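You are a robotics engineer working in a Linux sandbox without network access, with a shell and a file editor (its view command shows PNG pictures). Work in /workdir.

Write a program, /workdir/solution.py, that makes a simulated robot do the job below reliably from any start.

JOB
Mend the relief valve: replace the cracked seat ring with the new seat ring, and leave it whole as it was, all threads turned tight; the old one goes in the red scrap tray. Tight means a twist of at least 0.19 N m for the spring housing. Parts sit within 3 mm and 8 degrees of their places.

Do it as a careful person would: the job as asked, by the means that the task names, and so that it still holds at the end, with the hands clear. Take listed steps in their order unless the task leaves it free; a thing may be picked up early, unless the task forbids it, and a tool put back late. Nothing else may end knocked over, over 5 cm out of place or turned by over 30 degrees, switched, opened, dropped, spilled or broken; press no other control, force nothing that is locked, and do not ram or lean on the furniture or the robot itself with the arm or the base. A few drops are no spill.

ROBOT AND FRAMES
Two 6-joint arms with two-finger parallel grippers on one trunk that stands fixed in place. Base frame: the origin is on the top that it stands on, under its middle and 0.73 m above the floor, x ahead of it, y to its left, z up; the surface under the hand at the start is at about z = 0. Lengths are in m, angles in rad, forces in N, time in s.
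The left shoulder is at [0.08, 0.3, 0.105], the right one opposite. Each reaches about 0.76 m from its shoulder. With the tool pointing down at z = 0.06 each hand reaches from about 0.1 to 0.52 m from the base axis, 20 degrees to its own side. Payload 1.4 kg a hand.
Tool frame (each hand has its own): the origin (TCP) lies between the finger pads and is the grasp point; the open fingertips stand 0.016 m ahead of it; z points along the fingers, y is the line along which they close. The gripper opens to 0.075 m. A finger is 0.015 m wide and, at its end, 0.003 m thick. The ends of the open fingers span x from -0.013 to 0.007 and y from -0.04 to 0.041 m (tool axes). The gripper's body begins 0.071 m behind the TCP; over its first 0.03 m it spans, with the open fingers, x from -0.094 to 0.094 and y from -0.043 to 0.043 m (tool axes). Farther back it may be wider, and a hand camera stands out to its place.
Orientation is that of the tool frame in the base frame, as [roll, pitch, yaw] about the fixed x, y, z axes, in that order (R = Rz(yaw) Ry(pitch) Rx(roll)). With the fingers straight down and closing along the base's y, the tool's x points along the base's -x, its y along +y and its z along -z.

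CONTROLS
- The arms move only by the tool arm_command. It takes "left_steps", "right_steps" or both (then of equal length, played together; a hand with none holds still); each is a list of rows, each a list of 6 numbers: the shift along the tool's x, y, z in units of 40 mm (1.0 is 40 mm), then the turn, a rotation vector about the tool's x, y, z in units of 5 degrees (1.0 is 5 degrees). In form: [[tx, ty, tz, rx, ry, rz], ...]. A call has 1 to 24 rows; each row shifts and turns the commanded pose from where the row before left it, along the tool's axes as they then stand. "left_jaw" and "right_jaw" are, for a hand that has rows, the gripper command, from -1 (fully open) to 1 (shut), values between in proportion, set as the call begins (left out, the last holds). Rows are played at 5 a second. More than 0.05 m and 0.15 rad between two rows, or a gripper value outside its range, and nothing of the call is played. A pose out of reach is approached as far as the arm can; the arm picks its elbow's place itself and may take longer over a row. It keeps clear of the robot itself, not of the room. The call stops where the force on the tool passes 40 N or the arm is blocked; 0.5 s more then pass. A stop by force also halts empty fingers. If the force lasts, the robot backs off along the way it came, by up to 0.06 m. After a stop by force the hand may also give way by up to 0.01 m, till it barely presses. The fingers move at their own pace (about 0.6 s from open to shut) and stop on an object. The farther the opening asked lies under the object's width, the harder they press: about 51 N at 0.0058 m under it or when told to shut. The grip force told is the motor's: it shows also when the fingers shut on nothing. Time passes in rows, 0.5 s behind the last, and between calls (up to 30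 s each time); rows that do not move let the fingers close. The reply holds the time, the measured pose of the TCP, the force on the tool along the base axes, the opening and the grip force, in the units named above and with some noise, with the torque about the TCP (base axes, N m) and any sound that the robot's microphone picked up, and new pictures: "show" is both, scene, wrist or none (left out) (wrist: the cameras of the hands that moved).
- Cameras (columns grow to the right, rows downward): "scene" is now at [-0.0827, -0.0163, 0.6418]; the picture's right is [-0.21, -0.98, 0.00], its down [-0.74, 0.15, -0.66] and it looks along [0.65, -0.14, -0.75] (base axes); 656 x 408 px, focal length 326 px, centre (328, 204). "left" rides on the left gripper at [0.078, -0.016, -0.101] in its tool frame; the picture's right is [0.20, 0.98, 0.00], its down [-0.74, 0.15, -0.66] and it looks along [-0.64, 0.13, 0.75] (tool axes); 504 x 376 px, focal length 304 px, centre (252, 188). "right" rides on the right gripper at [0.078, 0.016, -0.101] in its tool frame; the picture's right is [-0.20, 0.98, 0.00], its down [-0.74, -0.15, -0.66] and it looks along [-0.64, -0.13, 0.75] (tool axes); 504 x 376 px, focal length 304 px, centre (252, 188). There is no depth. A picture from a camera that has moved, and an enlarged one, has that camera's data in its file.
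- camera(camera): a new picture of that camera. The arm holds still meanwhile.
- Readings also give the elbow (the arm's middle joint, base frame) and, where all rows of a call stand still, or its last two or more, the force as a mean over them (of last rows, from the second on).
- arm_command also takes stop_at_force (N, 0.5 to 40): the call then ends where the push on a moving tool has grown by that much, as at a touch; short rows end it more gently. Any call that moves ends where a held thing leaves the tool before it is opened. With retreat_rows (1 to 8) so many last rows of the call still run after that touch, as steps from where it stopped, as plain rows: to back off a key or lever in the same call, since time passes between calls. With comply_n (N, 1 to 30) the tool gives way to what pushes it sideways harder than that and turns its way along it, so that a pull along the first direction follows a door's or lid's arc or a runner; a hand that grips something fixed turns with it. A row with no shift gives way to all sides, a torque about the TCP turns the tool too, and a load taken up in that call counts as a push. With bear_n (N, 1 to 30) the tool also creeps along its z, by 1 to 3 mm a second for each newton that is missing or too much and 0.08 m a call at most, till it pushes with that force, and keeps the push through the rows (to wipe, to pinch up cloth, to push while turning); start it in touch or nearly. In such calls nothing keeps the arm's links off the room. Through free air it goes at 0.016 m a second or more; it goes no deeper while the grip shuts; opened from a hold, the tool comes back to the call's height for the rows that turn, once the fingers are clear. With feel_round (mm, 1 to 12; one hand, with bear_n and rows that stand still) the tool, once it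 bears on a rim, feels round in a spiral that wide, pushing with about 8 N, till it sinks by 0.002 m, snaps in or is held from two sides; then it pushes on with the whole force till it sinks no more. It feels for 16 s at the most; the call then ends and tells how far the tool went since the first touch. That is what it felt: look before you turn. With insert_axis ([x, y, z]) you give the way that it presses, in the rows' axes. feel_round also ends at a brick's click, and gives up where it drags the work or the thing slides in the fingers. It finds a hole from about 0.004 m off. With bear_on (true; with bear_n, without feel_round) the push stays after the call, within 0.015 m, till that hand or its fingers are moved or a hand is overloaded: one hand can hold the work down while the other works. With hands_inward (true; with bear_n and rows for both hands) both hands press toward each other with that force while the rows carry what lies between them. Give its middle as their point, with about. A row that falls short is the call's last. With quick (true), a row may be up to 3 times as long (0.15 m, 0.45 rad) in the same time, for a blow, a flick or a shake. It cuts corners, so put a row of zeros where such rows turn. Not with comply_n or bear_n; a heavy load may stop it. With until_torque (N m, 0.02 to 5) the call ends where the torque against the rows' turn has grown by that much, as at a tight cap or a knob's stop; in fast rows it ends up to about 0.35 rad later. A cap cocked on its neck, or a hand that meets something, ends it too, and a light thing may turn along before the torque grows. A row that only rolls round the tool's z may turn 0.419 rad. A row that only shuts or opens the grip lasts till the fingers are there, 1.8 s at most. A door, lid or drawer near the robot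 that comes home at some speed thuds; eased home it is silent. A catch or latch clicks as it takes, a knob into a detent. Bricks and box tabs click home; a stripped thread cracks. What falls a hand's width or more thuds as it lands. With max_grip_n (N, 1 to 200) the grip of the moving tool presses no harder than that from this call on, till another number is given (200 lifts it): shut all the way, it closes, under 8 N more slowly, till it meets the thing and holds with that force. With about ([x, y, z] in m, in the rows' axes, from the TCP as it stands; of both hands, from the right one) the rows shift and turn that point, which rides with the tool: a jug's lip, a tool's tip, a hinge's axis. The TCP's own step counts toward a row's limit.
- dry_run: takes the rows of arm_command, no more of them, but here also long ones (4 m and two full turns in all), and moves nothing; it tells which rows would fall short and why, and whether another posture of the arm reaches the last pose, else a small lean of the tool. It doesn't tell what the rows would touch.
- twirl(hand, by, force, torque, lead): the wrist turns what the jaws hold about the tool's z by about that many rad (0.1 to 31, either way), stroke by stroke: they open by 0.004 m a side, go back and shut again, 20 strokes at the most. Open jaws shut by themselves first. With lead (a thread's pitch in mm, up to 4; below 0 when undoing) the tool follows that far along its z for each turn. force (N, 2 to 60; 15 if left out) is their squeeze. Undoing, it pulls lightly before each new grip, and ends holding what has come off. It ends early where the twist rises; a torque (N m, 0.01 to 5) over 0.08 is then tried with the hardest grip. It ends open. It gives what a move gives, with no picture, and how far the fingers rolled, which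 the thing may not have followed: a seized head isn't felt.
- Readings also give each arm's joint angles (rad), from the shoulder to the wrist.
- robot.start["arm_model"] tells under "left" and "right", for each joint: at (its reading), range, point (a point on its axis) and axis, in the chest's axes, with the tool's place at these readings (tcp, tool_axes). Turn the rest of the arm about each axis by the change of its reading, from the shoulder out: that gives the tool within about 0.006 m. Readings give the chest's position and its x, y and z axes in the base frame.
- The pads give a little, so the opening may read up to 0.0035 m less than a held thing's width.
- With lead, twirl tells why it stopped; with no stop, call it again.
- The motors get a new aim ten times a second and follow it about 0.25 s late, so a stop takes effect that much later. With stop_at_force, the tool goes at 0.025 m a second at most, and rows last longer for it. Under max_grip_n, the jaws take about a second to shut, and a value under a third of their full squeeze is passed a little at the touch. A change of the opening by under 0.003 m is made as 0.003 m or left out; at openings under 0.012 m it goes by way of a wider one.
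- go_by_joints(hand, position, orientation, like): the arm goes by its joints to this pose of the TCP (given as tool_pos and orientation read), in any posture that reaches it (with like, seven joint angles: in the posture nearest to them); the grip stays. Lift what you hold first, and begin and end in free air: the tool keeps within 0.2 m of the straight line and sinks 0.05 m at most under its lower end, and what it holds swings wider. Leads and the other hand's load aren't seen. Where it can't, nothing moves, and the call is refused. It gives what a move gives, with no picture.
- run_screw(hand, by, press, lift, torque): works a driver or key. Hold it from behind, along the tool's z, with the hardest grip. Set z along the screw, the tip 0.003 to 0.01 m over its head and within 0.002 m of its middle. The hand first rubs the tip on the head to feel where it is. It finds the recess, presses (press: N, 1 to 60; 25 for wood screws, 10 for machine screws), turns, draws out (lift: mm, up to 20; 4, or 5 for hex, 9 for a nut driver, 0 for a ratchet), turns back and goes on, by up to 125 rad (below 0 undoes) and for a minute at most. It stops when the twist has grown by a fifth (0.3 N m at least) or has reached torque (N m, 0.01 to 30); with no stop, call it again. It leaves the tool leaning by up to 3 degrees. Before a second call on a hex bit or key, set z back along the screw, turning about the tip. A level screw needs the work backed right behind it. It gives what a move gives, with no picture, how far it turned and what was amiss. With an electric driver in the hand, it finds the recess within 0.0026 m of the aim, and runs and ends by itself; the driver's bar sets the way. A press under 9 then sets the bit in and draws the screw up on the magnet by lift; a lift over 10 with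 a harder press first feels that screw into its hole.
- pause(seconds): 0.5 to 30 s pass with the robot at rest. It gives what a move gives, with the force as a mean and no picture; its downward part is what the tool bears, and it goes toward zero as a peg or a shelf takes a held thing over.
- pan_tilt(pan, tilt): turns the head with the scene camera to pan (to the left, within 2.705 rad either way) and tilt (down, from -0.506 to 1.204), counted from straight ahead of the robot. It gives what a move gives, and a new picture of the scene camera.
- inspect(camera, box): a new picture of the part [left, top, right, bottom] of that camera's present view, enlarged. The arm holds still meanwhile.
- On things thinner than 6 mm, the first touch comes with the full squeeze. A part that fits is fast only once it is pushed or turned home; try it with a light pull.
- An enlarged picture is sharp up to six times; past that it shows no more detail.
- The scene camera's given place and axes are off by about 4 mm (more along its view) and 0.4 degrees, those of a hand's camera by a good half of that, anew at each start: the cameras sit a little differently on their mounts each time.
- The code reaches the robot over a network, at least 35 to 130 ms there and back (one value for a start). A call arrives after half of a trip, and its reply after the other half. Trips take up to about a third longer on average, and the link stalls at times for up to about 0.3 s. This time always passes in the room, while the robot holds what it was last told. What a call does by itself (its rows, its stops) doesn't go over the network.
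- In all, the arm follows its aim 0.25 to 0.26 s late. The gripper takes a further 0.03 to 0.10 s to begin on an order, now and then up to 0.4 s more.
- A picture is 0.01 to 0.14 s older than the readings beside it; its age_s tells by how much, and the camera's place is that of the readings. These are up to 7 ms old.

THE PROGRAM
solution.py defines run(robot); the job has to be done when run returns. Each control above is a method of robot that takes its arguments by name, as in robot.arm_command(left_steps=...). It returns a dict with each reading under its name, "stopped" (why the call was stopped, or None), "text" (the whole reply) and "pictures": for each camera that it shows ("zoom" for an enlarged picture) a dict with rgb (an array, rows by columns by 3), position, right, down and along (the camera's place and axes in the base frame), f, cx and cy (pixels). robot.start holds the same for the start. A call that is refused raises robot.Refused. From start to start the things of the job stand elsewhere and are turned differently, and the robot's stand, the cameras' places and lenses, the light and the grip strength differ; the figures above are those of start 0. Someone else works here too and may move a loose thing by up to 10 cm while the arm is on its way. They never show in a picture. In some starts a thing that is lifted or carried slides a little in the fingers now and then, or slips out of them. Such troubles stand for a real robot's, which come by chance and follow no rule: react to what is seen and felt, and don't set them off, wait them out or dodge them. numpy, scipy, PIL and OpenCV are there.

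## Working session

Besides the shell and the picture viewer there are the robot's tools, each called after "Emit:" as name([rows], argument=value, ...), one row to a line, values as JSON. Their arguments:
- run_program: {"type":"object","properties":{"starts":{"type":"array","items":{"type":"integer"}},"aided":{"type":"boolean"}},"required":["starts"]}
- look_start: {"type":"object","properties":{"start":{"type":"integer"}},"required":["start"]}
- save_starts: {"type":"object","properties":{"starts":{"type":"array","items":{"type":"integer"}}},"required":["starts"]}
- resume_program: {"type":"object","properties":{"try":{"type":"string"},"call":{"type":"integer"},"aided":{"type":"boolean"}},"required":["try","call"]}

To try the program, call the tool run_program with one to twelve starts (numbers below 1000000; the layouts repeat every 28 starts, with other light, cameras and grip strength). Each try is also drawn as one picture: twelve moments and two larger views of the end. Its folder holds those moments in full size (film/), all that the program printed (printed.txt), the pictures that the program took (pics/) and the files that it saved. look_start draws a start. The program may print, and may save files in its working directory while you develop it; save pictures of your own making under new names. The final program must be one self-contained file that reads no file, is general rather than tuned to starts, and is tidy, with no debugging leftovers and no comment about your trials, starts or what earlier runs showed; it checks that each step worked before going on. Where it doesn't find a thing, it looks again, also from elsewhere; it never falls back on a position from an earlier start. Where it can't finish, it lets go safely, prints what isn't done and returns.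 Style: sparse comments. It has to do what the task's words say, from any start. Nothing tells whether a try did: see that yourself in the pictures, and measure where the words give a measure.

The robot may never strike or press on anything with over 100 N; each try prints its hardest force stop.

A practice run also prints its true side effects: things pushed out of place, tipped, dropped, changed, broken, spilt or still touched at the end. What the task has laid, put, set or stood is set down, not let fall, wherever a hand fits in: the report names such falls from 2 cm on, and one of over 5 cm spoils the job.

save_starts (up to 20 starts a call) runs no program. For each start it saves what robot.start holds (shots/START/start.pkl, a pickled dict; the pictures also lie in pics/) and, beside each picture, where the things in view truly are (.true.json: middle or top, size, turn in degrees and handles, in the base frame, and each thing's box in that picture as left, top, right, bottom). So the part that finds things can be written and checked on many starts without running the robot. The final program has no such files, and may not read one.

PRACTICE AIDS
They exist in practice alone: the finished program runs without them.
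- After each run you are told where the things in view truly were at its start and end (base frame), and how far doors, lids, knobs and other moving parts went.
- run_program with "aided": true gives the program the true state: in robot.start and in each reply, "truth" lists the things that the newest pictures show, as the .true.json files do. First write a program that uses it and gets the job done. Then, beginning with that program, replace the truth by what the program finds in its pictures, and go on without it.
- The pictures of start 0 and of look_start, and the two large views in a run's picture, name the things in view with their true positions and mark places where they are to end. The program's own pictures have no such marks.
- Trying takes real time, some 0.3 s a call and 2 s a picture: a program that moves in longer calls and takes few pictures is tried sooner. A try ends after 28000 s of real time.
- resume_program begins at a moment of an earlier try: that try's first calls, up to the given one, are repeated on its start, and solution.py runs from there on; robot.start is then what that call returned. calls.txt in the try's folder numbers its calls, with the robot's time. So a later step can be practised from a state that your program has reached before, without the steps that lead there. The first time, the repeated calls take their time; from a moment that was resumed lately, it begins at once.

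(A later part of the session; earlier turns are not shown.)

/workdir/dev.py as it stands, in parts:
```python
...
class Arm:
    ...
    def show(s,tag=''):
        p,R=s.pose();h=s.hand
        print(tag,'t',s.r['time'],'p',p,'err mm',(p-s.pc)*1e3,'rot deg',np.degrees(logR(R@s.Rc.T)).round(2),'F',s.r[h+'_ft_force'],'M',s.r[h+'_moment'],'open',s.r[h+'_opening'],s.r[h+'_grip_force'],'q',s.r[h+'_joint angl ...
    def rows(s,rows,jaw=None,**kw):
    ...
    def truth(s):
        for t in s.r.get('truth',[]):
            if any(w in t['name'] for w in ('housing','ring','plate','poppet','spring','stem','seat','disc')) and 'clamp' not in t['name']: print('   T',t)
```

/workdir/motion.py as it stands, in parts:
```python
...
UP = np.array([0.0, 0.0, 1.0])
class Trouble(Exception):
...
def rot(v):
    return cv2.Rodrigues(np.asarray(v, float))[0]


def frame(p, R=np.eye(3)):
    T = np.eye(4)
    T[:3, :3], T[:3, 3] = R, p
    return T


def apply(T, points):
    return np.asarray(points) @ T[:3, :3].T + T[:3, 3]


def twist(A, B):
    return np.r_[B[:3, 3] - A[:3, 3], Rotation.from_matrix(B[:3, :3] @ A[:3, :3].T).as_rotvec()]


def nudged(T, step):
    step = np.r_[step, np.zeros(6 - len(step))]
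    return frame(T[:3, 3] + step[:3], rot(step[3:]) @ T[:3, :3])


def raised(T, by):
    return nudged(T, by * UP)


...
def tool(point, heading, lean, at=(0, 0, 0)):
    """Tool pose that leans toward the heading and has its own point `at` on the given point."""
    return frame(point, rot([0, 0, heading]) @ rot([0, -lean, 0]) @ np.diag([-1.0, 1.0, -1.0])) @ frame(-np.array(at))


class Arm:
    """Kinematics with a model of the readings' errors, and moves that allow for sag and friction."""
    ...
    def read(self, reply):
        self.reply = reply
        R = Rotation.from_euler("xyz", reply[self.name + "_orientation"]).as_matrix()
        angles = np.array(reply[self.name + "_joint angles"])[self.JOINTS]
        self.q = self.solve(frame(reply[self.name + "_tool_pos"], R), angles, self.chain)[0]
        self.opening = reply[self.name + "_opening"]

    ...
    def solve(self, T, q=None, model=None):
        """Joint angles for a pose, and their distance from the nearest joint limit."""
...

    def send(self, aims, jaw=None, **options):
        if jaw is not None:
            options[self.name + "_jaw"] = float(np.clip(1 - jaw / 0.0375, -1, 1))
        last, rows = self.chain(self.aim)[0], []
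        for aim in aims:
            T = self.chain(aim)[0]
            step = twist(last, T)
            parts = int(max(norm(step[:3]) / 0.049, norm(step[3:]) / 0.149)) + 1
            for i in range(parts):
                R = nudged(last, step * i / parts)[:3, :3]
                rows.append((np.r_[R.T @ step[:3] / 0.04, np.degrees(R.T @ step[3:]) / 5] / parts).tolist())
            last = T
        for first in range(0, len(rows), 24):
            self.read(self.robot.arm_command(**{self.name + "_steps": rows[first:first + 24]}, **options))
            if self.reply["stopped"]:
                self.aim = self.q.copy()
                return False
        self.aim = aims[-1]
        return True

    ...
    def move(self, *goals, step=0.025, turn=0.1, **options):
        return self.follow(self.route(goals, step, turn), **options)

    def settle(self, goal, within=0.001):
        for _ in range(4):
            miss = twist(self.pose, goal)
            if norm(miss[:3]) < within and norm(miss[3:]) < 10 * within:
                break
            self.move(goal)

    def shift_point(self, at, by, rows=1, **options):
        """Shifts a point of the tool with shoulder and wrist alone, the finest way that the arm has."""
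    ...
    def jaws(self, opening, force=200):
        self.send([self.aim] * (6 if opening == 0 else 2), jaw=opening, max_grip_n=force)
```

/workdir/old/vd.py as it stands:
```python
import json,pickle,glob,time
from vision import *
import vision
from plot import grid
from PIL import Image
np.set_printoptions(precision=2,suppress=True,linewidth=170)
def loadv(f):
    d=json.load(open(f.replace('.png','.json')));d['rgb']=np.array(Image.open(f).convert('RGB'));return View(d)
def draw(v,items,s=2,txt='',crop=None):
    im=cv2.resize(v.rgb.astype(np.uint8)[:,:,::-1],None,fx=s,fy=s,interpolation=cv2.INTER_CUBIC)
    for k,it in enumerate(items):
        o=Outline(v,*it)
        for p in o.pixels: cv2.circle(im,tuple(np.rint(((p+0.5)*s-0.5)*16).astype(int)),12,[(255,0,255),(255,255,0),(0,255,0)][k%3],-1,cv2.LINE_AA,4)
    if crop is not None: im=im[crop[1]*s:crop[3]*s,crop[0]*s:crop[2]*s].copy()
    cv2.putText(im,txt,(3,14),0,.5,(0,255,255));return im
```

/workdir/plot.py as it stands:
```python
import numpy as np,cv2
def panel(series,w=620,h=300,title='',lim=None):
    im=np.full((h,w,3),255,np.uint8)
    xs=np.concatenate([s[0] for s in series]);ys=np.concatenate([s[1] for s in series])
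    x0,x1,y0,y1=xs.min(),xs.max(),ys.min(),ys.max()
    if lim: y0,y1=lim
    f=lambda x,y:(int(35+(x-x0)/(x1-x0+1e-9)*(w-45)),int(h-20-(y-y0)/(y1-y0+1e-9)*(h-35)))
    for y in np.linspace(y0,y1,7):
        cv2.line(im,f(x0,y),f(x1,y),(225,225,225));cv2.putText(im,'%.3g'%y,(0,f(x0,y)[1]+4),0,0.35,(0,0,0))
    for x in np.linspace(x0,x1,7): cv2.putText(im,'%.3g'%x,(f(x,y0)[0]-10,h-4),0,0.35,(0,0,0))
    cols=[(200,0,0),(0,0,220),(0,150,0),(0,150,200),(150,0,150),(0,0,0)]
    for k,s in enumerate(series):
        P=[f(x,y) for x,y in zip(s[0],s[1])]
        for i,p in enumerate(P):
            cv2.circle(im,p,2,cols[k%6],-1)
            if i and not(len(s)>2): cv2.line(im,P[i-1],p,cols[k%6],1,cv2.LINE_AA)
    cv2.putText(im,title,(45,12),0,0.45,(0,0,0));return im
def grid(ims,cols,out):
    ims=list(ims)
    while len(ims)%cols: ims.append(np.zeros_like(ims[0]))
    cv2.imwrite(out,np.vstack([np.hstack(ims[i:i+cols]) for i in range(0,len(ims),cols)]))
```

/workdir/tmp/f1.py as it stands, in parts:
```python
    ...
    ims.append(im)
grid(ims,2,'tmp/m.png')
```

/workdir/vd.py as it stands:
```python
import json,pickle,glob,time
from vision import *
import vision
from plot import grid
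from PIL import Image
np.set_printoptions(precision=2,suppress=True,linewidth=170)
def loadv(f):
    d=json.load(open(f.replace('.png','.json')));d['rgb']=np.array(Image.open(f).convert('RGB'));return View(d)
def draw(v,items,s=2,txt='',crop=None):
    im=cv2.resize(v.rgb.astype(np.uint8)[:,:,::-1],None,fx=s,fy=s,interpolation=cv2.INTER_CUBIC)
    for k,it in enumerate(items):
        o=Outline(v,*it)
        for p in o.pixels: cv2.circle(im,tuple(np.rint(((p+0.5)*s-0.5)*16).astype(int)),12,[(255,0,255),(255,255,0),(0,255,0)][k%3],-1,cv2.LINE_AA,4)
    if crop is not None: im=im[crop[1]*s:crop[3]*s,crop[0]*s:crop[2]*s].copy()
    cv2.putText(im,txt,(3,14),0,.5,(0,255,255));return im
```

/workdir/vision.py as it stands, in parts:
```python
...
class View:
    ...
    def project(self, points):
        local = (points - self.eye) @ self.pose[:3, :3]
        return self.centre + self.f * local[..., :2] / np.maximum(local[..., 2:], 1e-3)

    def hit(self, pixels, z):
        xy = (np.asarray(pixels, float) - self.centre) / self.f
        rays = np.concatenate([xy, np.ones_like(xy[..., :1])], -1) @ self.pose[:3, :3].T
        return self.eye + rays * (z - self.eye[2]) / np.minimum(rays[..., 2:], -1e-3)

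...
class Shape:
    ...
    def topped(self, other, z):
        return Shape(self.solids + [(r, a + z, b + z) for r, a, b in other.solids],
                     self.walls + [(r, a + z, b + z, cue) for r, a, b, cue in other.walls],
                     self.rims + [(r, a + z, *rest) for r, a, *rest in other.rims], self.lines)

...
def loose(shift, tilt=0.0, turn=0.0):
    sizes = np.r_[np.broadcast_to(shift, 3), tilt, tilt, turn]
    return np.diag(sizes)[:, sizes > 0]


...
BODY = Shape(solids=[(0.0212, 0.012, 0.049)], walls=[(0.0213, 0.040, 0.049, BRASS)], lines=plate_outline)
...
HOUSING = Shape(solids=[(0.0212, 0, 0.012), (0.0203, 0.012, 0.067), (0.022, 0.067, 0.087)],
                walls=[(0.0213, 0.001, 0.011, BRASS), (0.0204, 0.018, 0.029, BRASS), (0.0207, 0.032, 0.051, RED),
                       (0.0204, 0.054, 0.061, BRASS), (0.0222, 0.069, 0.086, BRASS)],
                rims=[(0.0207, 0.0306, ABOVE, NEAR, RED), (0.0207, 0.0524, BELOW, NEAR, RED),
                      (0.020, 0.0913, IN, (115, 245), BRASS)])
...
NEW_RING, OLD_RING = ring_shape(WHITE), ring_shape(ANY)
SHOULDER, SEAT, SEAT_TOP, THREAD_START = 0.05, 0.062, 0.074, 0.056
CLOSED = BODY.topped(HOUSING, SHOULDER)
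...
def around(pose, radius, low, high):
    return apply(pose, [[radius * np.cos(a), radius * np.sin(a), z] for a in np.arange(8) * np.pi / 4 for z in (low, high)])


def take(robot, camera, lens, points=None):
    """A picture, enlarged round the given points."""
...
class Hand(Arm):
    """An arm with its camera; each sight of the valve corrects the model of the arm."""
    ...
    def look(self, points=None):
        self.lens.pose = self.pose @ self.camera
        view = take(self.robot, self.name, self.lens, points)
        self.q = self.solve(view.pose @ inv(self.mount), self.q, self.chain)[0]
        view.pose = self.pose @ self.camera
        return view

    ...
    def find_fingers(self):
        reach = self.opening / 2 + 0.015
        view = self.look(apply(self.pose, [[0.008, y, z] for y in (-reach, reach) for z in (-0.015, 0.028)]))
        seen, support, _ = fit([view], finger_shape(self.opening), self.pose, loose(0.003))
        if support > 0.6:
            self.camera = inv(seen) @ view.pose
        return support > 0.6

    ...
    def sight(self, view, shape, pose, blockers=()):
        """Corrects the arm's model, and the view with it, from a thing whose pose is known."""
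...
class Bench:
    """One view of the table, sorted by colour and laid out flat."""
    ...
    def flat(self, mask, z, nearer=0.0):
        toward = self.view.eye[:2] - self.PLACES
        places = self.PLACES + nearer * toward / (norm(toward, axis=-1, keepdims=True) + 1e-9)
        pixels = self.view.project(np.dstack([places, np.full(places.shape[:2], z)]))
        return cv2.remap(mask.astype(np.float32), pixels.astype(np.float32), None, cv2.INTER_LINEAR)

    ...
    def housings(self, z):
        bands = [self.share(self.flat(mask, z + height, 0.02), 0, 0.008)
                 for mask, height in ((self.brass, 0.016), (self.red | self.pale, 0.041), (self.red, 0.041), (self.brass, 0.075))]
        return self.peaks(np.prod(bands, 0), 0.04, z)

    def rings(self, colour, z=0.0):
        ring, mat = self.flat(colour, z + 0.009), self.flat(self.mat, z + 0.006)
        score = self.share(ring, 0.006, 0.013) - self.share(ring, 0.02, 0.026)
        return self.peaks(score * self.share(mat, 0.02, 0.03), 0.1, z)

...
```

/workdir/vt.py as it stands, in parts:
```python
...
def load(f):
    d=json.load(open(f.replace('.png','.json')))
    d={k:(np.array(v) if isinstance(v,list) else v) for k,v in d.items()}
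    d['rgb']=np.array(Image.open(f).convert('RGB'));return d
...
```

```bash
cd /workdir; cat > job.py <<'E'
from vision import *

HOUSING_AT, HOUSING_HOLD = (-0.002, 0, 0), 0.08
TIPS_AT = (0, 0, 0.012)
PITCH = 0.0015 / (2 * np.pi)
CLEAR = 0.19


def hand_spheres(hand, T, opening):
    half = opening / 2
    fingers = [[x, side * (half + y), z, r] for side in (-1, 1) for x, y, z, r in (
        (0, 0.0015, 0.011, 0.004), (-0.003, 0.004, 0, 0.008), (-0.009, 0.008, -0.022, 0.016), (-0.012, 0.013, -0.05, 0.026))]
    spheres = np.array(fingers + [[0, 0, -0.105, 0.043], [-0.06, 0, -0.105, 0.036], [0, 0, -0.17, 0.045],
                                  [*hand.camera[:3, 3], 0.025]])
    return apply(T, spheres[:, :3]), spheres[:, 3]


class Repair:
    def __init__(self, robot):
        self.robot = robot
        self.hands = [Hand(robot, "left"), Hand(robot, "right")]
        self.valve_top, self.parked, self.ring = 0.15, None, None

    # Seeing the table

    def scene(self, points=None):
        return take(self.robot, "scene", self.lens, points)

    def find_valve(self):
        for pan, tilt in ((0.1, 0.95), (0.5, 0.9), (-0.4, 0.9), (0.1, 0.6)):
            self.lens = View(self.robot.pan_tilt(pan=pan, tilt=tilt)["pictures"]["scene"])
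            for spot in Bench(self.lens).housings(SHOULDER):
                spot = raised(spot, -SHOULDER)
                view = self.scene(around(spot, 0.095, 0, 0.13))
                pose, support, _ = max((fit([view], CLOSED, nudged(spot, [0, 0, 0, 0, 0, yaw]), loose([0.006, 0.006, 0], 0, 0.25))
                                        for yaw in np.arange(4) * np.pi / 4), key=lambda found: found[1])
                if support > 0.7:
                    self.valve = pose
                    self.main, self.helper = sorted(self.hands, key=lambda hand: norm(hand.base - pose[:2, 3]))
                    return
        raise Trouble("the valve is not in sight")

    def survey(self, ring=None):
        self.bench = bench = Bench(self.scene())
        free = bench.flat(bench.mat, 0) > 0.5
        for lying in ([] if ring is None else [ring, frame(bench.view.hit(bench.view.project(ring[:3, 3] + 0.012 * UP), 0))]):
            free |= norm(Bench.PLACES - lying[:2, 3], axis=-1) < 0.018
        free &= (np.abs((Bench.PLACES - self.valve[:2, 3]) @ self.valve[:2, :2]) > [0.045, 0.06]).any(-1)
        free = cv2.morphologyEx(free.astype(np.uint8), cv2.MORPH_CLOSE, np.ones((3, 3)))
        sheets = cv2.morphologyEx((bench.flat(bench.pale, 0) > 0.5).astype(np.uint8), cv2.MORPH_OPEN, np.ones((14, 14)))
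        ahead = Bench.PLACES[..., 0] > self.valve[0, 3] + 0.05
        self.gaps = [(distance_transform_edt(free) * Bench.CELL, 0.04),
                     (distance_transform_edt(~(ahead & (sheets > 0))) * Bench.CELL, 0.2)]

    def room(self, hand, T, opening=0.075, skip=()):
        """Least distance between the hand at a pose and anything else."""
        centres, radii = hand_spheres(hand, T, opening)
        cells = np.clip((centres[:, :2] - Bench.CORNER) / Bench.CELL, 0, np.array(Bench.PLACES.shape[:2]) - 1).astype(int)
        columns = [(gap[cells[:, 0], cells[:, 1]], top) for gap, top in self.gaps]
        posts = [(other.base, 0.075, 0.3) for other in self.hands] + [(np.zeros(2), 0.05, 0.6)]
        if "valve" not in skip:
            posts.append((self.valve[:2, 3], 0.024, self.valve_top))
        if self.parked is not None and "housing" not in skip:
            posts.append((self.parked[:2, 3], 0.024, 0.095))
        columns += [(np.maximum(norm(centres[:, :2] - at, axis=1) - radius, 0), top) for at, radius, top in posts]
        other = self.hands[hand is self.hands[0]]
        beside, sizes = hand_spheres(other, other.pose, other.opening)
        return min(*((np.hypot(gap, np.maximum(centres[:, 2] - top, 0)) - radii).min() for gap, top in columns),
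                   (norm(centres[:, None] - beside, axis=-1) - sizes - radii[:, None]).min() - 0.02)

    def choose(self, hand, point, lean, poses, leans=(0,), turn=0.0, **room):
        """The best heading and lean for a set of poses at a point, and its merit (below 0: none will do)."""
        best = (-np.inf,)
        for change in leans:
            for swing in np.linspace(-1.6, 1.6, 17):
                heading = hand.bearing(point) + swing
                cost = 0.25 * abs(swing - turn) + abs(change)
                if 3 - cost < best[0]:
                    continue
                merit = min(min(hand.solve(T)[1] / 0.05, self.room(hand, T, **room) / 0.008, 3) for T in poses(heading, lean + change))
                best = max(best, (merit - cost, merit, heading, lean + change))
        return best[2], best[3], best[1]

    # Moving about

    def travel(self, hand, goal, height=CLEAR, **options):
        rise = [raised(hand.pose, height - hand.pose[2, 3])] if hand.pose[2, 3] < height - 0.01 else []
        above = [raised(goal, height - goal[2, 3])] if goal[2, 3] < height - 0.01 else []
        self.check(hand.move(*rise, *above, goal, **options), hand)

    def check(self, done, hand):
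        if not done:
            raise Trouble(f"the {hand.name} arm was stopped: {hand.reply['stopped']}")

    def stand_by(self, hand, lean=0.45):
        outward = np.sign(hand.base[1])
        bearing = outward * max(outward * hand.bearing(self.valve[:3, 3]) + 0.95, 0)
        place = [*(hand.base + 0.3 * np.array([np.cos(bearing), np.sin(bearing)])), CLEAR]
        self.travel(hand, tool(place, bearing, lean))

    def at_valve(self, z):
        return self.valve[:3, 3] + z * UP

    def prepare(self):
        for hand in self.hands:
            if not hand.find_fingers():
                self.stand_by(hand, 0.2)
                hand.find_fingers()
            self.stand_by(hand)
        self.survey()
        for hand, turns in ((self.helper, (0.0, 0.4)), (self.main, (-0.7, 0.7, 0.0))):
            self.calibrate(hand, CLOSED, turns)
            if hand is self.helper:
                self.stand_by(hand)

    def calibrate(self, hand, shape, turns):
        def poses(heading, lean):
            return [tool(self.at_valve(0.02), heading, lean, (-0.05, 0, 0.19))]
        seen = 0
        for turn in (*turns, -0.4, 1.0):
            heading, lean, _ = self.choose(hand, self.at_valve(0), 0.35, poses, (0, -0.2, 0.2, 0.35), turn)
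            self.travel(hand, poses(heading, lean)[0], 0.17)
            seen += hand.sight(hand.look(around(self.valve, 0.085, 0, 0.1)), shape, self.valve)
            if seen == len(turns):
                return
        if not seen:
            raise Trouble(f"the {hand.name} camera does not find the valve")

    def grip(self, hand, width, force):
        hand.jaws(0, force)
        if abs(hand.opening - width) > 0.0035:
            raise Trouble(f"the {hand.name} hand holds {hand.opening * 1000:.0f} mm, not {width * 1000:.0f} mm")

    def touch_down(self, hand, at, drop):
        """Lowers the hand till what it holds is borne."""
        for _ in range(int(drop / 0.004) + 1):
            before = apply(hand.pose, at)[2]
            self.check(hand.shift_point(at, -0.004 * UP, free=False), hand)
            if before - apply(hand.pose, at)[2] < 0.0015:
                return True
        return False

    # The spring housing

    def on_housing(self, foot, heading):
        return tool(self.at_valve(foot + HOUSING_HOLD), heading, self.housing_lean, HOUSING_AT)

    def plan_strokes(self):
        hand = self.main

        def poses(heading, lean):
            return [tool(self.at_valve(z + HOUSING_HOLD), heading, lean, HOUSING_AT) for z in (SHOULDER, 0.15)]
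        self.lift_heading, self.housing_lean, _ = self.choose(hand, self.at_valve(0), 0.45, poses, (0, 0.1, 0.2), skip=["valve"])
        self.sweep = []
        for way in (-1, 1):
            heading, q = self.lift_heading, None
            for _ in range(32):
                T = self.on_housing(THREAD_START, heading + way * 0.05)
                q, margin = hand.solve(T, q)
                if margin < 0.09 or self.room(hand, T, skip=["valve"]) < 0.01:
                    break
                heading += way * 0.05
            self.sweep.append(heading)

    def turn_to(self, heading, rise=0.0, turn=0.13, **options):
        """Swings the main hand round the valve's axis."""
        n = int(abs(heading - self.heading) / turn) + 1
        goals = [self.on_housing(self.foot + rise * s, self.heading + (heading - self.heading) * s) for s in np.arange(1, n + 1) / n]
        done = self.main.move(*goals, turn=1.0, **options)
        axis = self.main.pose[:3, 1]
        self.heading = heading + (np.arctan2(-axis[0], axis[1]) - heading + np.pi) % (2 * np.pi) - np.pi
        self.foot += rise
        return done

    def reach_housing(self, heading):
        hand, self.heading = self.main, heading
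        goal = self.on_housing(self.foot, heading)
        self.travel(hand, goal @ frame([0, 0, -0.05]), 0.17, jaw=0.075)
        shape = BODY.topped(HOUSING, self.foot)
        hand.sight(hand.look(around(self.valve, 0.08, 0, 0.14)), shape, self.valve)
        self.check(hand.move(goal), hand)

    def unscrew(self):
        hand, self.foot, angle = self.main, SHOULDER, 4.25 * 2 * np.pi
        self.plan_strokes()
        low, high = self.sweep
        self.reach_housing(self.lift_heading)
        for _ in range(5):
            strokes = int(np.ceil((angle - (self.lift_heading - low)) / (high - low)))
            for end in [high] * strokes + [self.lift_heading]:
                hand.jaws(0.075)
                self.check(self.turn_to(low), hand)
                hand.settle(self.on_housing(self.foot, low), 0.002)
                self.grip(hand, 0.044, 35)
                rise = min(PITCH * (end - low), THREAD_START - self.foot)
                self.check(self.turn_to(end, rise, free=False), hand)
            hand.jaws(0.075)
            hand.settle(self.on_housing(self.foot, self.lift_heading))
            self.grip(hand, 0.044, 35)
            self.held = inv(hand.pose) @ frame(self.at_valve(self.foot))
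            before = hand.pose
            hand.move(raised(before, 0.014), step=0.005, free=False)
            print("pull", twist(before, hand.pose) * 1000)
            if hand.pose[2, 3] - before[2, 3] > 0.004:
                return
            hand.move(before, free=False)
            angle = np.pi
        raise Trouble("the spring housing does not come off")

    def carry(self, hand, part, **options):
        """The tool pose that sets the held part upright on a point, at the present heading."""
        now = hand.pose @ hand.held
        lean = np.cross(now[:3, 2], UP)
        return frame(part, rot(lean) @ now[:3, :3]) @ inv(hand.held)

    def free_spot(self, hand, lean, poses, keep_off, **room):
        places = Bench.PLACES[::5, ::5].reshape(-1, 2)
        gap = np.minimum(self.gaps[0][0][::5, ::5].ravel(), 0.07)
        for at, distance in keep_off:
            gap = np.minimum(gap, norm(places - at[:2], axis=1) - distance + 0.07)
        reach = norm(places - hand.base, axis=1)
        score = gap - 0.1 * norm(places - self.valve[:2, 3], axis=1) - np.abs(reach - np.clip(reach, 0.27, 0.42))
        best = (-np.inf,)
        for _ in range(6):
            i = score.argmax()
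            spot = np.r_[places[i], 0]
            heading, _, merit = self.choose(hand, spot, lean, lambda h, l: poses(spot, h, l), **room)
            best = max(best, (score[i] + 0.015 * merit, heading, *spot))
            score = np.where(norm(places - places[i], axis=1) < 0.04, -np.inf, score)
        return np.array(best[2:]), best[1]

    def park_housing(self):
        hand = self.main
        hand.held = self.held
        for foot in (0.085, 0.115, 0.148):
            self.check(hand.move(self.carry(hand, self.at_valve(foot)), step=0.008), hand)
        self.valve_top = 0.14
        keep_off = [(self.at_valve(0), 0.14)]
        for other in self.hands:
            toward = other.base - self.valve[:2, 3]
            keep_off.append((self.valve[:2, 3] + 0.13 * toward / norm(toward), 0.085))
        if self.ring is not None:
            keep_off.append((self.ring[:3, 3], 0.12))

        def poses(spot, heading, lean):
            return [tool(spot + (HOUSING_HOLD + z) * UP, heading, lean, HOUSING_AT) for z in (0, 0.13)]
        spot, heading = self.free_spot(hand, self.housing_lean, poses, keep_off)
        print("park", spot, heading - hand.bearing(spot))
        goal, above = poses(spot, heading, self.housing_lean)
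        self.check(hand.move(raised(above, 0.012), raised(goal, 0.015)), hand)
        hand.settle(raised(goal, 0.006), 0.002)
        print("touch", self.touch_down(hand, HOUSING_AT, 0.016), twist(goal, hand.pose) * 1000)
        self.parked, self.parked_heading = frame(apply(hand.pose, hand.held[:3, 3]) * [1, 1, 0]), heading
        hand.jaws(0.075)
        self.check(hand.move(goal @ frame([0, 0, -0.05])), hand)
        pose, support, _ = fit([hand.look(around(self.parked, 0.04, 0, 0.1))], HOUSING, self.parked, loose(0.003), hand.fingers())
        print("parked", support, twist(self.parked, pose) * 1000)
        self.stand_by(hand)

    def find_ring(self, shape=NEW_RING):
        bench = Bench(self.scene())
        for spot in bench.rings(bench.pale if shape is NEW_RING else bench.brown):
            pose, support, _ = fit([self.scene(around(spot, 0.03, 0, 0.012))], shape, spot, loose([0.003, 0.003, 0]))
            if support > 0.7:
                return pose

    def note_ring(self):
        self.ring = self.find_ring()

    STEPS = ("find_valve", "prepare", "note_ring", "unscrew", "park_housing")
E
python - <<'E'
s=open('/workdir/job.py').read()
s=s.replace('''        self.survey()
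        for hand, turns''','''        self.survey()
        self.ring = self.find_ring()
        for hand, turns''').replace('''    def note_ring(self):
        self.ring = self.find_ring()

''','').replace('"note_ring", ','')
open('/workdir/job.py','w').write(s)
E
cat > harness.py <<'E'
import sys,pickle,os,time,json,traceback,builtins
import numpy as np,cv2
import motion,vision,job
from vd import draw
np.set_printoptions(precision=2,suppress=True,linewidth=170)
class Proxy:
    def __init__(s,robot,start=None):
        s._r=robot;s.n=0;s.start=start or robot.start;s.Refused=robot.Refused;s.t=0;s.truth={}
    def __getattr__(s,k):
        f=getattr(s._r,k)
        def g(**kw):
            r=f(**kw);s.n+=1;s.t=r.get('time',s.t);s.last=r
            for t in r.get('truth',[]) or []: s.truth[t['name']]=t
            if r.get('stopped'): log('  STOP',k,r['stopped'])
            for l in r['text'].split('\n'):
                if 'sound' in l.lower() or 'heard' in l.lower(): log('  SOUND',l[:200])
            return r
        return g
R=None;LOG=None;MOT=[]
def log(*a):
    LOG.write('[%d %.0f] '%(R.n,R.t)+' '.join(str(x) for x in a)+'\n');LOG.flush()
def instrument():
    fit0=vision.fit;cnt=[0]
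    def fit(views,shape,pose,spread,blockers=()):
        out=fit0(views,shape,pose,spread,blockers)
        who=sys._getframe(1).f_code.co_name
        if who=='sight': who=sys._getframe(2).f_code.co_name+'.s'
        d=motion.twist(pose,out[0])*1e3;cnt[0]+=1
        log('  fit%03d'%cnt[0],who,'sup %.2f'%out[1],d.round(1))
        try: cv2.imwrite('ov/%03d.jpg'%cnt[0],draw(views[0],[(shape,out[0],blockers)],2,'%d %s %.2f'%(cnt[0],who,out[1])))
        except Exception as e: log('draw',e)
        pickle.dump(([(v.pose,v.f,v.centre) for v in views],pose,spread,out[0],R.n),open('ov/%03d.pkl'%cnt[0],'wb'))
        return out
    vision.fit=job.fit=fit
    send0=motion.Arm.send
    def send(s,aims,jaw=None,**o):
        q0,a0,sag=s.q.copy(),s.aim.copy(),s.sag.copy()
        ok=send0(s,aims,jaw,**o)
        r=s.reply;h=s.name
        MOT.append(dict(h=h,n=R.n,q0=q0,a0=a0,aims=np.array(aims),q=s.q.copy(),sag=sag,free=sys._getframe(1).f_locals.get('free'),op=s.opening,F=r[h+'_ft_force'],M=r[h+'_moment'],pose=s.pose,want=sys._getframe(1).f_locals.get('q')))
        return ok
    motion.Arm.send=send
    job.print=log;vision.print=log
def save(J,name):
    for o in (J,*J.hands): o.robot=None
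    pickle.dump((J,R.n),open('cp_%s.pkl'%name,'wb'))
    for o in (J,*J.hands): o.robot=R
def main(robot,resume=None,until=None,extra=None):
    global R,LOG
    os.makedirs('ov',exist_ok=True);LOG=open('log.txt','w');R=Proxy(robot);instrument()
    steps=list(job.Repair.STEPS)
    if resume:
        d,name=resume;J,R.n=pickle.load(open('/workdir/runs/%s/cp_%s.pkl'%(d,name),'rb'))
        for o in (J,*J.hands): o.robot=R
        steps=steps[steps.index(name)+1:]
    else: J=job.Repair(R)
    try:
        for st in steps:
            if until=='': break
            log('==',st);getattr(J,st)();save(J,st)
            if st==until: break
        if extra: extra(J,R,log)
    except Exception: log(traceback.format_exc());print(traceback.format_exc()[-600:])
    for h in J.hands: log(h.name,'offsets',h.offsets*1e3,'shift',h.shift*1e3)
    log('end');pickle.dump(MOT,open('mot.pkl','wb'))
E
cat > solution.py <<'E'
import sys
sys.path.insert(0,'/workdir')
import harness
def run(robot):
    harness.main(robot)
E
cat > ov.py <<'E'
import sys,glob,cv2,numpy as np
from plot import grid
def cell(f,w=500,h=380):
    im=cv2.imread(f);s=min(w/im.shape[1],h/im.shape[0]);im=cv2.resize(im,None,fx=s,fy=s,interpolation=cv2.INTER_AREA)
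    o=np.zeros((h,w,3),np.uint8);o[:im.shape[0],:im.shape[1]]=im[:h,:w];cv2.putText(o,f.split('/')[1]+' '+f.split('/')[-1],(3,h-6),0,.45,(0,255,255));return o
fs=[]
for a in sys.argv[1:]:
    if ':' in a:
        d,ns=a.split(':');d=glob.glob('runs/'+d+'*')[0] if not glob.glob('runs/'+d) else 'runs/'+d
        for n in ns.split(','):
            lo,*hi=map(int,n.split('-'));fs+=[f for k in range(lo,(hi or [lo])[0]+1) for f in glob.glob('%s/ov/%03d.jpg'%(d,k))]
    else: fs.append(a)
c=2 if len(fs)<=4 else 3 if len(fs)<=9 else 4
grid([cell(f,*{2:(900,680),3:(640,480),4:(480,365)}[c]) for f in fs],c,'tmp/m.png')
E
python -c "import job"
```

```text
(no output)
```

Emit:
run_program(starts=[0,1])

```text
start 0: the program ran to its end; ended at 3 s after 3 calls; force stops 0; side effects: none; picture: runs/018_start0/film.png
truly, at the start (base frame, m): spring housing middle [0.33, -0.02, 0.097], turned -90.0 degrees; scrap top [0.259, -0.209, 0.004], turned -99.0 degrees; small parts board middle [0.34, 0.2, 0.015], turned -90.0 degrees; red scrap tray middle [0.259, -0.209, 0.018], turned -99.0 degrees; hex key set middle [0.54, 0.4, 0.014], turned -80.0 degrees; spring clamp middle [0.369, 0.5, 0.012], turned -20.0 degrees; ear defenders middle [0.42, -0.51, 0.041], turned -78.0 degrees; relief valve leaflet middle [0.572, -0.092, 0.133], turned -87.0 degrees
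truly, at the end (base frame, m): spring housing middle [0.33, -0.02, 0.097], turned -90.0 degrees; scrap top [0.259, -0.209, 0.004], turned -99.0 degrees; small parts board middle [0.34, 0.2, 0.015], turned -90.0 degrees; red scrap tray middle [0.259, -0.209, 0.018], turned -99.0 degrees; hex key set middle [0.54, 0.4, 0.014], turned -80.0 degrees; spring clamp middle [0.369, 0.5, 0.012], turned -20.0 degrees; ear defenders middle [0.42, -0.51, 0.041], turned -78.0 degrees; relief valve leaflet middle [0.572, -0.092, 0.133], turned -87.0 degrees; air silencer middle [0.35, 0.705, 0.044], turned -90.0 degrees; wheel valve middle [0.261, 0.713, 0.045], turned -98.0 degrees
l(hand, tool(place, bearing, lean))
    ~~~~~~~~~~~^^^^^^^^^^^^^^^^^^^^^^^^^^^^^^^^^^
  File "/workdir/job.py", line 89, in travel
    self.check(hand.move(*rise, *above, goal, **options), hand)
               ~~~~~~~~~^^^^^^^^^^^^^^^^^^^^^^^^^^^^^^^^
  File "/workdir/motion.py", line 162, in move
    return self.follow(self.route(goals, step, turn), **options)
                       ~~~~~~~~~~^^^^^^^^^^^^^^^^^^^
  File "/workdir/motion.py", line 156, in route
    raise Trouble(f"the {self.name} arm cannot reach where it has to go")
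motion.Trouble: the left arm cannot reach where it has to go

start 1: the program ran to its end; ended at 3 s after 3 calls; force stops 0; side effects: none; picture: runs/018_start1/film.png
truly, at the start (base frame, m): new seat ring middle [0.235, 0.106, 0.006], turned 126.0 degrees; spring housing middle [0.33, 0.18, 0.097], turned -90.0 degrees; scrap top [0.329, -0.14, 0.004], turned -97.0 degrees; ear defenders middle [0.42, -0.31, 0.041], turned -78.0 degrees; small parts board middle [0.34, 0.4, 0.015], turned -90.0 degrees; red scrap tray middle [0.329, -0.14, 0.018], turned -97.0 degrees; relief valve leaflet middle [0.56, 0.105, 0.133], turned -101.0 degrees; hex key set middle [0.54, 0.6, 0.014], turned -80.0 degrees; spring clamp middle [0.369, 0.7, 0.012], turned -20.0 degrees
truly, at the end (base frame, m): new seat ring middle [0.235, 0.106, 0.006], turned 126.0 degrees; spring housing middle [0.33, 0.18, 0.097], turned -90.0 degrees; scrap top [0.329, -0.14, 0.004], turned -97.0 degrees; ear defenders middle [0.42, -0.31, 0.041], turned -78.0 degrees; small parts board middle [0.34, 0.4, 0.015], turned -90.0 degrees; red scrap tray middle [0.329, -0.14, 0.018], turned -97.0 degrees; relief valve leaflet middle [0.56, 0.105, 0.133], turned -101.0 degrees; hex key set middle [0.54, 0.6, 0.014], turned -80.0 degrees; spring clamp middle [0.369, 0.7, 0.012], turned -20.0 degrees
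l(hand, tool(place, bearing, lean))
    ~~~~~~~~~~~^^^^^^^^^^^^^^^^^^^^^^^^^^^^^^^^^^
  File "/workdir/job.py", line 89, in travel
    self.check(hand.move(*rise, *above, goal, **options), hand)
               ~~~~~~~~~^^^^^^^^^^^^^^^^^^^^^^^^^^^^^^^^
  File "/workdir/motion.py", line 162, in move
    return self.follow(self.route(goals, step, turn), **options)
                       ~~~~~~~~~~^^^^^^^^^^^^^^^^^^^
  File "/workdir/motion.py", line 156, in route
    raise Trouble(f"the {self.name} arm cannot reach where it has to go")
motion.Trouble: the left arm cannot reach where it has to go
```

```bash
cd /workdir; cat > tmp/r1.py <<'E'
import sys;sys.path.insert(0,'/workdir')
from vd import *
class R: start=pickle.load(open('shots/1/start.pkl','rb'))
a=Arm(R,'right')
for turn in (0,0.6,1.2):
  print('turn',turn,'radial',np.arange(0.14,0.68,0.04))
  for lean in (0,0.15,0.3,0.45,0.6,0.75,0.9):
    row=[]
    for r in np.arange(0.14,0.68,0.04):
        zs=[z for z in np.arange(0.01,0.32,0.01) if a.solve(tool([0.06+r,-0.3,z],turn,lean))[1]>0.04]
        row.append('%2d-%2d'%(zs[0]*100+.5,zs[-1]*100+.5) if zs else '     ')
    print(lean,'\t',' '.join(row))
E
python tmp/r1.py
```

```text
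turn 0 radial [0.14 0.18 0.22 0.26 0.3  0.34 0.38 0.42 0.46 0.5  0.54 0.58 0.62 0.66]
0 	  1-15  1-16  1-17  1-16  1-15  1-14  1-11  1- 8  1- 2                              
0.15 	  1-17  1-19  1-20  1-20  1-19  1-18  1-17  1-14  1-10  1- 3                        
0.3 	  1-20  1-22  1-23  1-23  1-23  1-23  1-21  1-19  1-16  1-11  1- 2                  
0.45 	  1-23  1-25  1-26  1-27  1-27  1-27  1-26  1-24  1-21  1-17  1-11  1- 1            
0.6 	  1-26  1-29  1-30  1-31  1-31  1-31  1-30  1-29  1-26  1-23  1-18  1-11            
0.75 	  1-30  1-31  1-31  1-31  1-31  1-31  1-31  1-31  1-31  1-28  1-23  1-18  1-11      
0.9 	  7-31  2-31  1-31  1-31  1-31  1-31  1-31  1-31  1-31  1-31  1-29  1-24  1-19  1-11
turn 0.6 radial [0.14 0.18 0.22 0.26 0.3  0.34 0.38 0.42 0.46 0.5  0.54 0.58 0.62 0.66]
0 	  1-15  1-16  1-17  1-16  1-16  1-14  1-12  1- 9  1- 3                              
0.15 	  1-17  1-18  1-19  1-19  1-19  1-18  1-16  1-13  1-10  1- 3                        
0.3 	  1-18  1-20  1-22  1-22  1-22  1-21  1-20  1-18  1-15  1-10                        
0.45 	  1-20  1-23  1-24  1-25  1-25  1-25  1-24  1-22  1-19  1-15  1- 8                  
0.6 	  1-21  1-24  1-27  1-28  1-29  1-28  1-28  1-26  1-24  1-20  1-15  1- 7            
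0.75 	  1-20  1-26  1-29  1-31  1-31  1-31  1-31  1-30  1-28  1-25  1-20  1-14  1- 5      
0.9 	  1-16  1-27  1-31  1-31  1-31  1-31  1-31  1-31  1-31  1-29  1-25  1-20  1-13  1- 1
turn 1.2 radial [0.14 0.18 0.22 0.26 0.3  0.34 0.38 0.42 0.46 0.5  0.54 0.58 0.62 0.66]
0 	  1-14  1-16  1-16  1-17  1-16  1-15  1-13  1-10  1- 6                              
0.15 	  1-15  1-16  1-17  1-18  1-17  1-16  1-15  1-12  1- 9  1- 3                        
0.3 	  1-15  1-17  1-18  1-19  1-18  1-18  1-16  1-14  1-11  1- 6                        
0.45 	  1-14  1-17  1-18  1-19  1-19  1-19  1-18  1-16  1-13  1- 8                        
0.6 	  1-12  1-16  1-18  1-19  1-20  1-20  1-19  1-17  1-15  1-11  1- 3                  
0.75 	  1-10  1-14  1-17  1-19  1-20  1-21  1-20  1-19  1-17  1-13  1- 6                  
0.9 	        1-12  1-15  1-18  1-20  1-21  1-21  1-20  1-18  1-15  1- 9                  
```

```bash
cd /workdir; python - <<'E'
s=open('/workdir/job.py').read()
s=s.replace('''        rise = [raised(hand.pose, height - hand.pose[2, 3])] if hand.pose[2, 3] < height - 0.01 else []
        above = [raised(goal, height - goal[2, 3])] if goal[2, 3] < height - 0.01 else []
        self.check(hand.move(*rise, *above, goal, **options), hand)
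''','''        high = [hand.reachable(raised(T, height - T[2, 3])) for T in (hand.pose, goal) if T[2, 3] < height - 0.01]
        self.check(hand.move(*high, goal, **options), hand)
''')
open('/workdir/job.py','w').write(s)
s=open('/workdir/motion.py').read()
s=s.replace('''    def send(self''','''    def reachable(self, T):
        """The pose, leant outward as far as the arm needs to get there."""
        bearing = self.bearing(T[:3, 3])
        for lean in np.arange(8) * 0.08:
            leant = nudged(T, [0, 0, 0, lean * np.sin(bearing), -lean * np.cos(bearing), 0])
            if self.solve(leant)[1] > 0.04:
                break
        return leant

    def send(self''')
open('/workdir/motion.py','w').write(s)
E
cat runs/018_start*/log.txt | grep fit; python ov.py 018_start0:1-6 018_start1:1-6
```

```text
[2 1]   fit001 <genexpr> sup 0.82 [-2.6  7.6  0.   0.   0.   6.3]
[2 1]   fit002 <genexpr> sup 0.58 [ -2.6   7.7   0.    0.    0.  264.8]
[2 1]   fit003 <genexpr> sup 0.57 [ -2.6   7.7   0.    0.    0.  118.8]
[2 1]   fit004 <genexpr> sup 0.58 [-2.6  7.7  0.   0.   0.  -8.2]
[3 1]   fit005 find_fingers sup 1.00 [ 0.2 -1.8 -1.5  0.   0.   0. ]
[2 1]   fit001 <genexpr> sup 0.84 [-0.7 -1.   0.   0.   0.  -6.2]
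[2 1]   fit002 <genexpr> sup 0.60 [ -1.   -1.3   0.    0.    0.  170.9]
[2 1]   fit003 <genexpr> sup 0.59 [ -1.   -1.3   0.    0.    0.  -70.6]
[2 1]   fit004 <genexpr> sup 0.61 [ -1.   -1.3   0.    0.    0.  162.4]
[3 1]   fit005 find_fingers sup 0.99 [-2.   0.   2.6  0.   0.   0. ]
```

Emit:
run_program(starts=[0,1])

```text
start 0: the program ran to its end; ended at 205 s after 92 calls; force stops 0; side effects: none; picture: runs/019_start0/film.png
truly, at the start (base frame, m): spring housing middle [0.33, -0.02, 0.097], turned -90.0 degrees; scrap top [0.259, -0.209, 0.004], turned -99.0 degrees; small parts board middle [0.34, 0.2, 0.015], turned -90.0 degrees; red scrap tray middle [0.259, -0.209, 0.018], turned -99.0 degrees; hex key set middle [0.54, 0.4, 0.014], turned -80.0 degrees; spring clamp middle [0.369, 0.5, 0.012], turned -20.0 degrees; ear defenders middle [0.42, -0.51, 0.041], turned -78.0 degrees; relief valve leaflet middle [0.572, -0.092, 0.133], turned -87.0 degrees
truly, at the end (base frame, m): new seat ring middle [0.396, -0.013, 0.006], turned -110.0 degrees; valve poppet middle [0.329, -0.02, 0.101], turned -89.0 degrees; spring plate middle [0.329, -0.021, 0.086], turned -89.0 degrees; valve spring middle [0.33, -0.021, 0.105], turned -94.0 degrees; spring button middle [0.33, -0.02, 0.128], turned -97.0 degrees; spring housing middle [0.194, 0.005, 0.047], turned 170.0 degrees; scrap top [0.259, -0.209, 0.004], turned -99.0 degrees; small parts board middle [0.34, 0.2, 0.015], turned -90.0 degrees; ear defenders middle [0.42, -0.51, 0.041], turned -78.0 degrees; spring clamp middle [0.369, 0.5, 0.012], turned -20.0 degrees; red scrap tray middle [0.259, -0.209, 0.018], turned -99.0 degrees; hex key set middle [0.54, 0.4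, 0.014], turned -80.0 degrees; relief valve leaflet middle [0.572, -0.092, 0.133], turned -87.0 degrees

start 1: the program ran to its end; ended at 198 s after 95 calls; force stops 0; side effects: none; picture: runs/019_start1/film.png
truly, at the start (base frame, m): new seat ring middle [0.235, 0.106, 0.006], turned 126.0 degrees; spring housing middle [0.33, 0.18, 0.097], turned -90.0 degrees; scrap top [0.329, -0.14, 0.004], turned -97.0 degrees; ear defenders middle [0.42, -0.31, 0.041], turned -78.0 degrees; small parts board middle [0.34, 0.4, 0.015], turned -90.0 degrees; red scrap tray middle [0.329, -0.14, 0.018], turned -97.0 degrees; relief valve leaflet middle [0.56, 0.105, 0.133], turned -101.0 degrees; hex key set middle [0.54, 0.6, 0.014], turned -80.0 degrees; spring clamp middle [0.369, 0.7, 0.012], turned -20.0 degrees
truly, at the end (base frame, m): new seat ring middle [0.235, 0.106, 0.006], turned 126.0 degrees; valve poppet middle [0.329, 0.18, 0.101], turned -94.0 degrees; spring plate middle [0.329, 0.18, 0.086], turned -94.0 degrees; valve spring middle [0.329, 0.18, 0.105], turned -94.0 degrees; spring button middle [0.329, 0.18, 0.128], turned -94.0 degrees; spring housing middle [0.353, 0.039, 0.047], turned -25.0 degrees; scrap top [0.329, -0.14, 0.004], turned -97.0 degrees; ear defenders middle [0.42, -0.31, 0.041], turned -78.0 degrees; small parts board middle [0.34, 0.4, 0.015], turned -90.0 degrees; red scrap tray middle [0.329, -0.14, 0.018], turned -97.0 degrees; spring clamp middle [0.369, 0.7, 0.012], turned -20.0 degrees; hex key set middle [0.54, 0.6, 0.014], turned -80.0 degrees; relief valve leaflet middle [0.56, 0.105, 0.133], turned -101.0 degrees
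```

```bash
cd /workdir; cat runs/019_start*/log.txt; python ov.py 019_start0:7-20 019_start1:7-20
```

```text
[0 0] == find_valve
[2 1]   fit001 <genexpr> sup 0.82 [-2.6  7.5  0.   0.   0.   5.7]
[2 1]   fit002 <genexpr> sup 0.59 [ -2.6   7.7   0.    0.    0.  269.8]
[2 1]   fit003 <genexpr> sup 0.56 [ -2.6   7.7   0.    0.    0.  144.7]
[2 1]   fit004 <genexpr> sup 0.57 [-2.6  7.7  0.   0.   0.  35. ]
[2 1] == prepare
[3 1]   fit005 find_fingers sup 1.00 [ 0.2 -1.8 -1.5  0.   0.   0. ]
[5 5]   fit006 find_fingers sup 0.92 [ 1.5 -1.9 -3.2  0.   0.   0. ]
[9 7]   fit007 find_ring sup 0.22 [ 5.8 -1.1  0.   0.   0.   0. ]
[10 7]   fit008 find_ring sup 0.23 [ 9.4 -0.5  0.   0.   0.   0. ]
[11 7]   fit009 find_ring sup 0.14 [-0.5 -1.8  0.   0.   0.   0. ]
[12 7]   fit010 find_ring sup 0.33 [-3.4 -0.1  0.   0.   0.   0. ]
[14 11]   fit011 calibrate.s sup 0.89 [ 1.6 13.9 -5.2 34.1 -2.5 41.7]
[16 13]   fit012 calibrate.s sup 0.91 [ 1.2 -1.   1.5 -3.2 -4.1  0.8]
[19 20]   fit013 calibrate.s sup 0.95 [-13.3  -1.2  -4.   20.1  37.7 -10.2]
[21 23]   fit014 calibrate.s sup 0.80 [-0.8 -0.5 -1.9  1.5  4.9 -0.7]
[23 25]   fit015 calibrate.s sup 0.93 [ 0.7  1.1  1.7  2.4 -4.6  1.8]
[23 25] == unscrew
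[25 27]   fit016 reach_housing.s sup 0.97 [ 1.4 -0.2  0.3  2.2 -1.8 -2.3]
[80 187] pull [ -0.41  -0.22   5.18 -14.08  11.34   0.14]
[80 187] == park_housing
[83 192] park [0.2  0.01 0.  ] 0.0
[88 198] touch True [ 1.36 -1.32  3.31 -6.88  0.81 -6.27]
[91 200]   fit017 park_housing sup 0.78 [-1.6  0.1  1.9  0.   0.   0. ]
[91 200] parked 0.783068783068783 [-1.6   0.13  1.87  0.    0.    0.  ]
[92 204] left offsets [ -1.19  -1.3   -3.42 -14.59 -39.68 -31.77] shift [ 2.65  2.29 -0.24]
[92 204] right offsets [18.79  6.85 -8.5  -0.31 46.19 -3.73] shift [3.19 2.86 0.37]
[92 204] end
[0 0] == find_valve
[2 1]   fit001 <genexpr> sup 0.86 [ 1.3 -3.1  0.   0.   0.  -8.5]
[2 1]   fit002 <genexpr> sup 0.59 [  1.   -3.4   0.    0.    0.  -53.4]
[2 1]   fit003 <genexpr> sup 0.59 [  1.   -3.4   0.    0.    0.  -73. ]
[2 1]   fit004 <genexpr> sup 0.61 [  1.   -3.4   0.    0.    0.  146.1]
[2 1] == prepare
[3 1]   fit005 find_fingers sup 0.99 [-2.   0.   2.6  0.   0.   0. ]
[5 5]   fit006 find_fingers sup 0.90 [-0.6  0.2  3.   0.   0.   0. ]
[9 8]   fit007 find_ring sup 0.82 [-0.6 -0.2  0.   0.   0.   0. ]
[11 12]   fit008 calibrate.s sup 0.89 [  0.4 -14.2  -9.8 -48.9 -13.5  15.3]
[13 14]   fit009 calibrate.s sup 0.84 [ 0.5 -0.5 -0.6 -1.4  3.9 -2.3]
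[16 22]   fit010 calibrate.s sup 0.97 [-10.5   0.   -0.8  -7.4   7.6  41.1]
[18 25]   fit011 calibrate.s sup 0.97 [  2.1  -5.9   4.1  -6.2 -14.    3.7]
[20 26]   fit012 calibrate.s sup 0.97 [-0.   0.2  0.   0.1 -0.8  1.3]
[20 26] == unscrew
[22 28]   fit013 reach_housing.s sup 0.91 [ 0.  -0.1 -0.8 -4.   1.7  3.2]
[82 180] pull [-1.11  0.81  6.44  4.78 18.48  3.16]
[82 180] == park_housing
[85 184] park [0.36 0.04 0.  ] 0.0
[91 191] touch True [ 1.91 -1.95  5.47 -2.35 -9.95 -0.51]
[94 193]   fit014 park_housing sup 0.92 [-0.3  0.5  1.4  0.   0.   0. ]
[94 193] parked 0.9182389937106918 [-0.27  0.55  1.36  0.    0.    0.  ]
[95 198] left offsets [  6.59   5.87  -5.56  13.76  -2.78 -45.48] shift [12.04  1.13  0.47]
[95 198] right offsets [ -5.43  -6.5   -2.39 -29.35 -24.71  25.  ] shift [-1.56  0.12 -0.58]
[95 198] end
```

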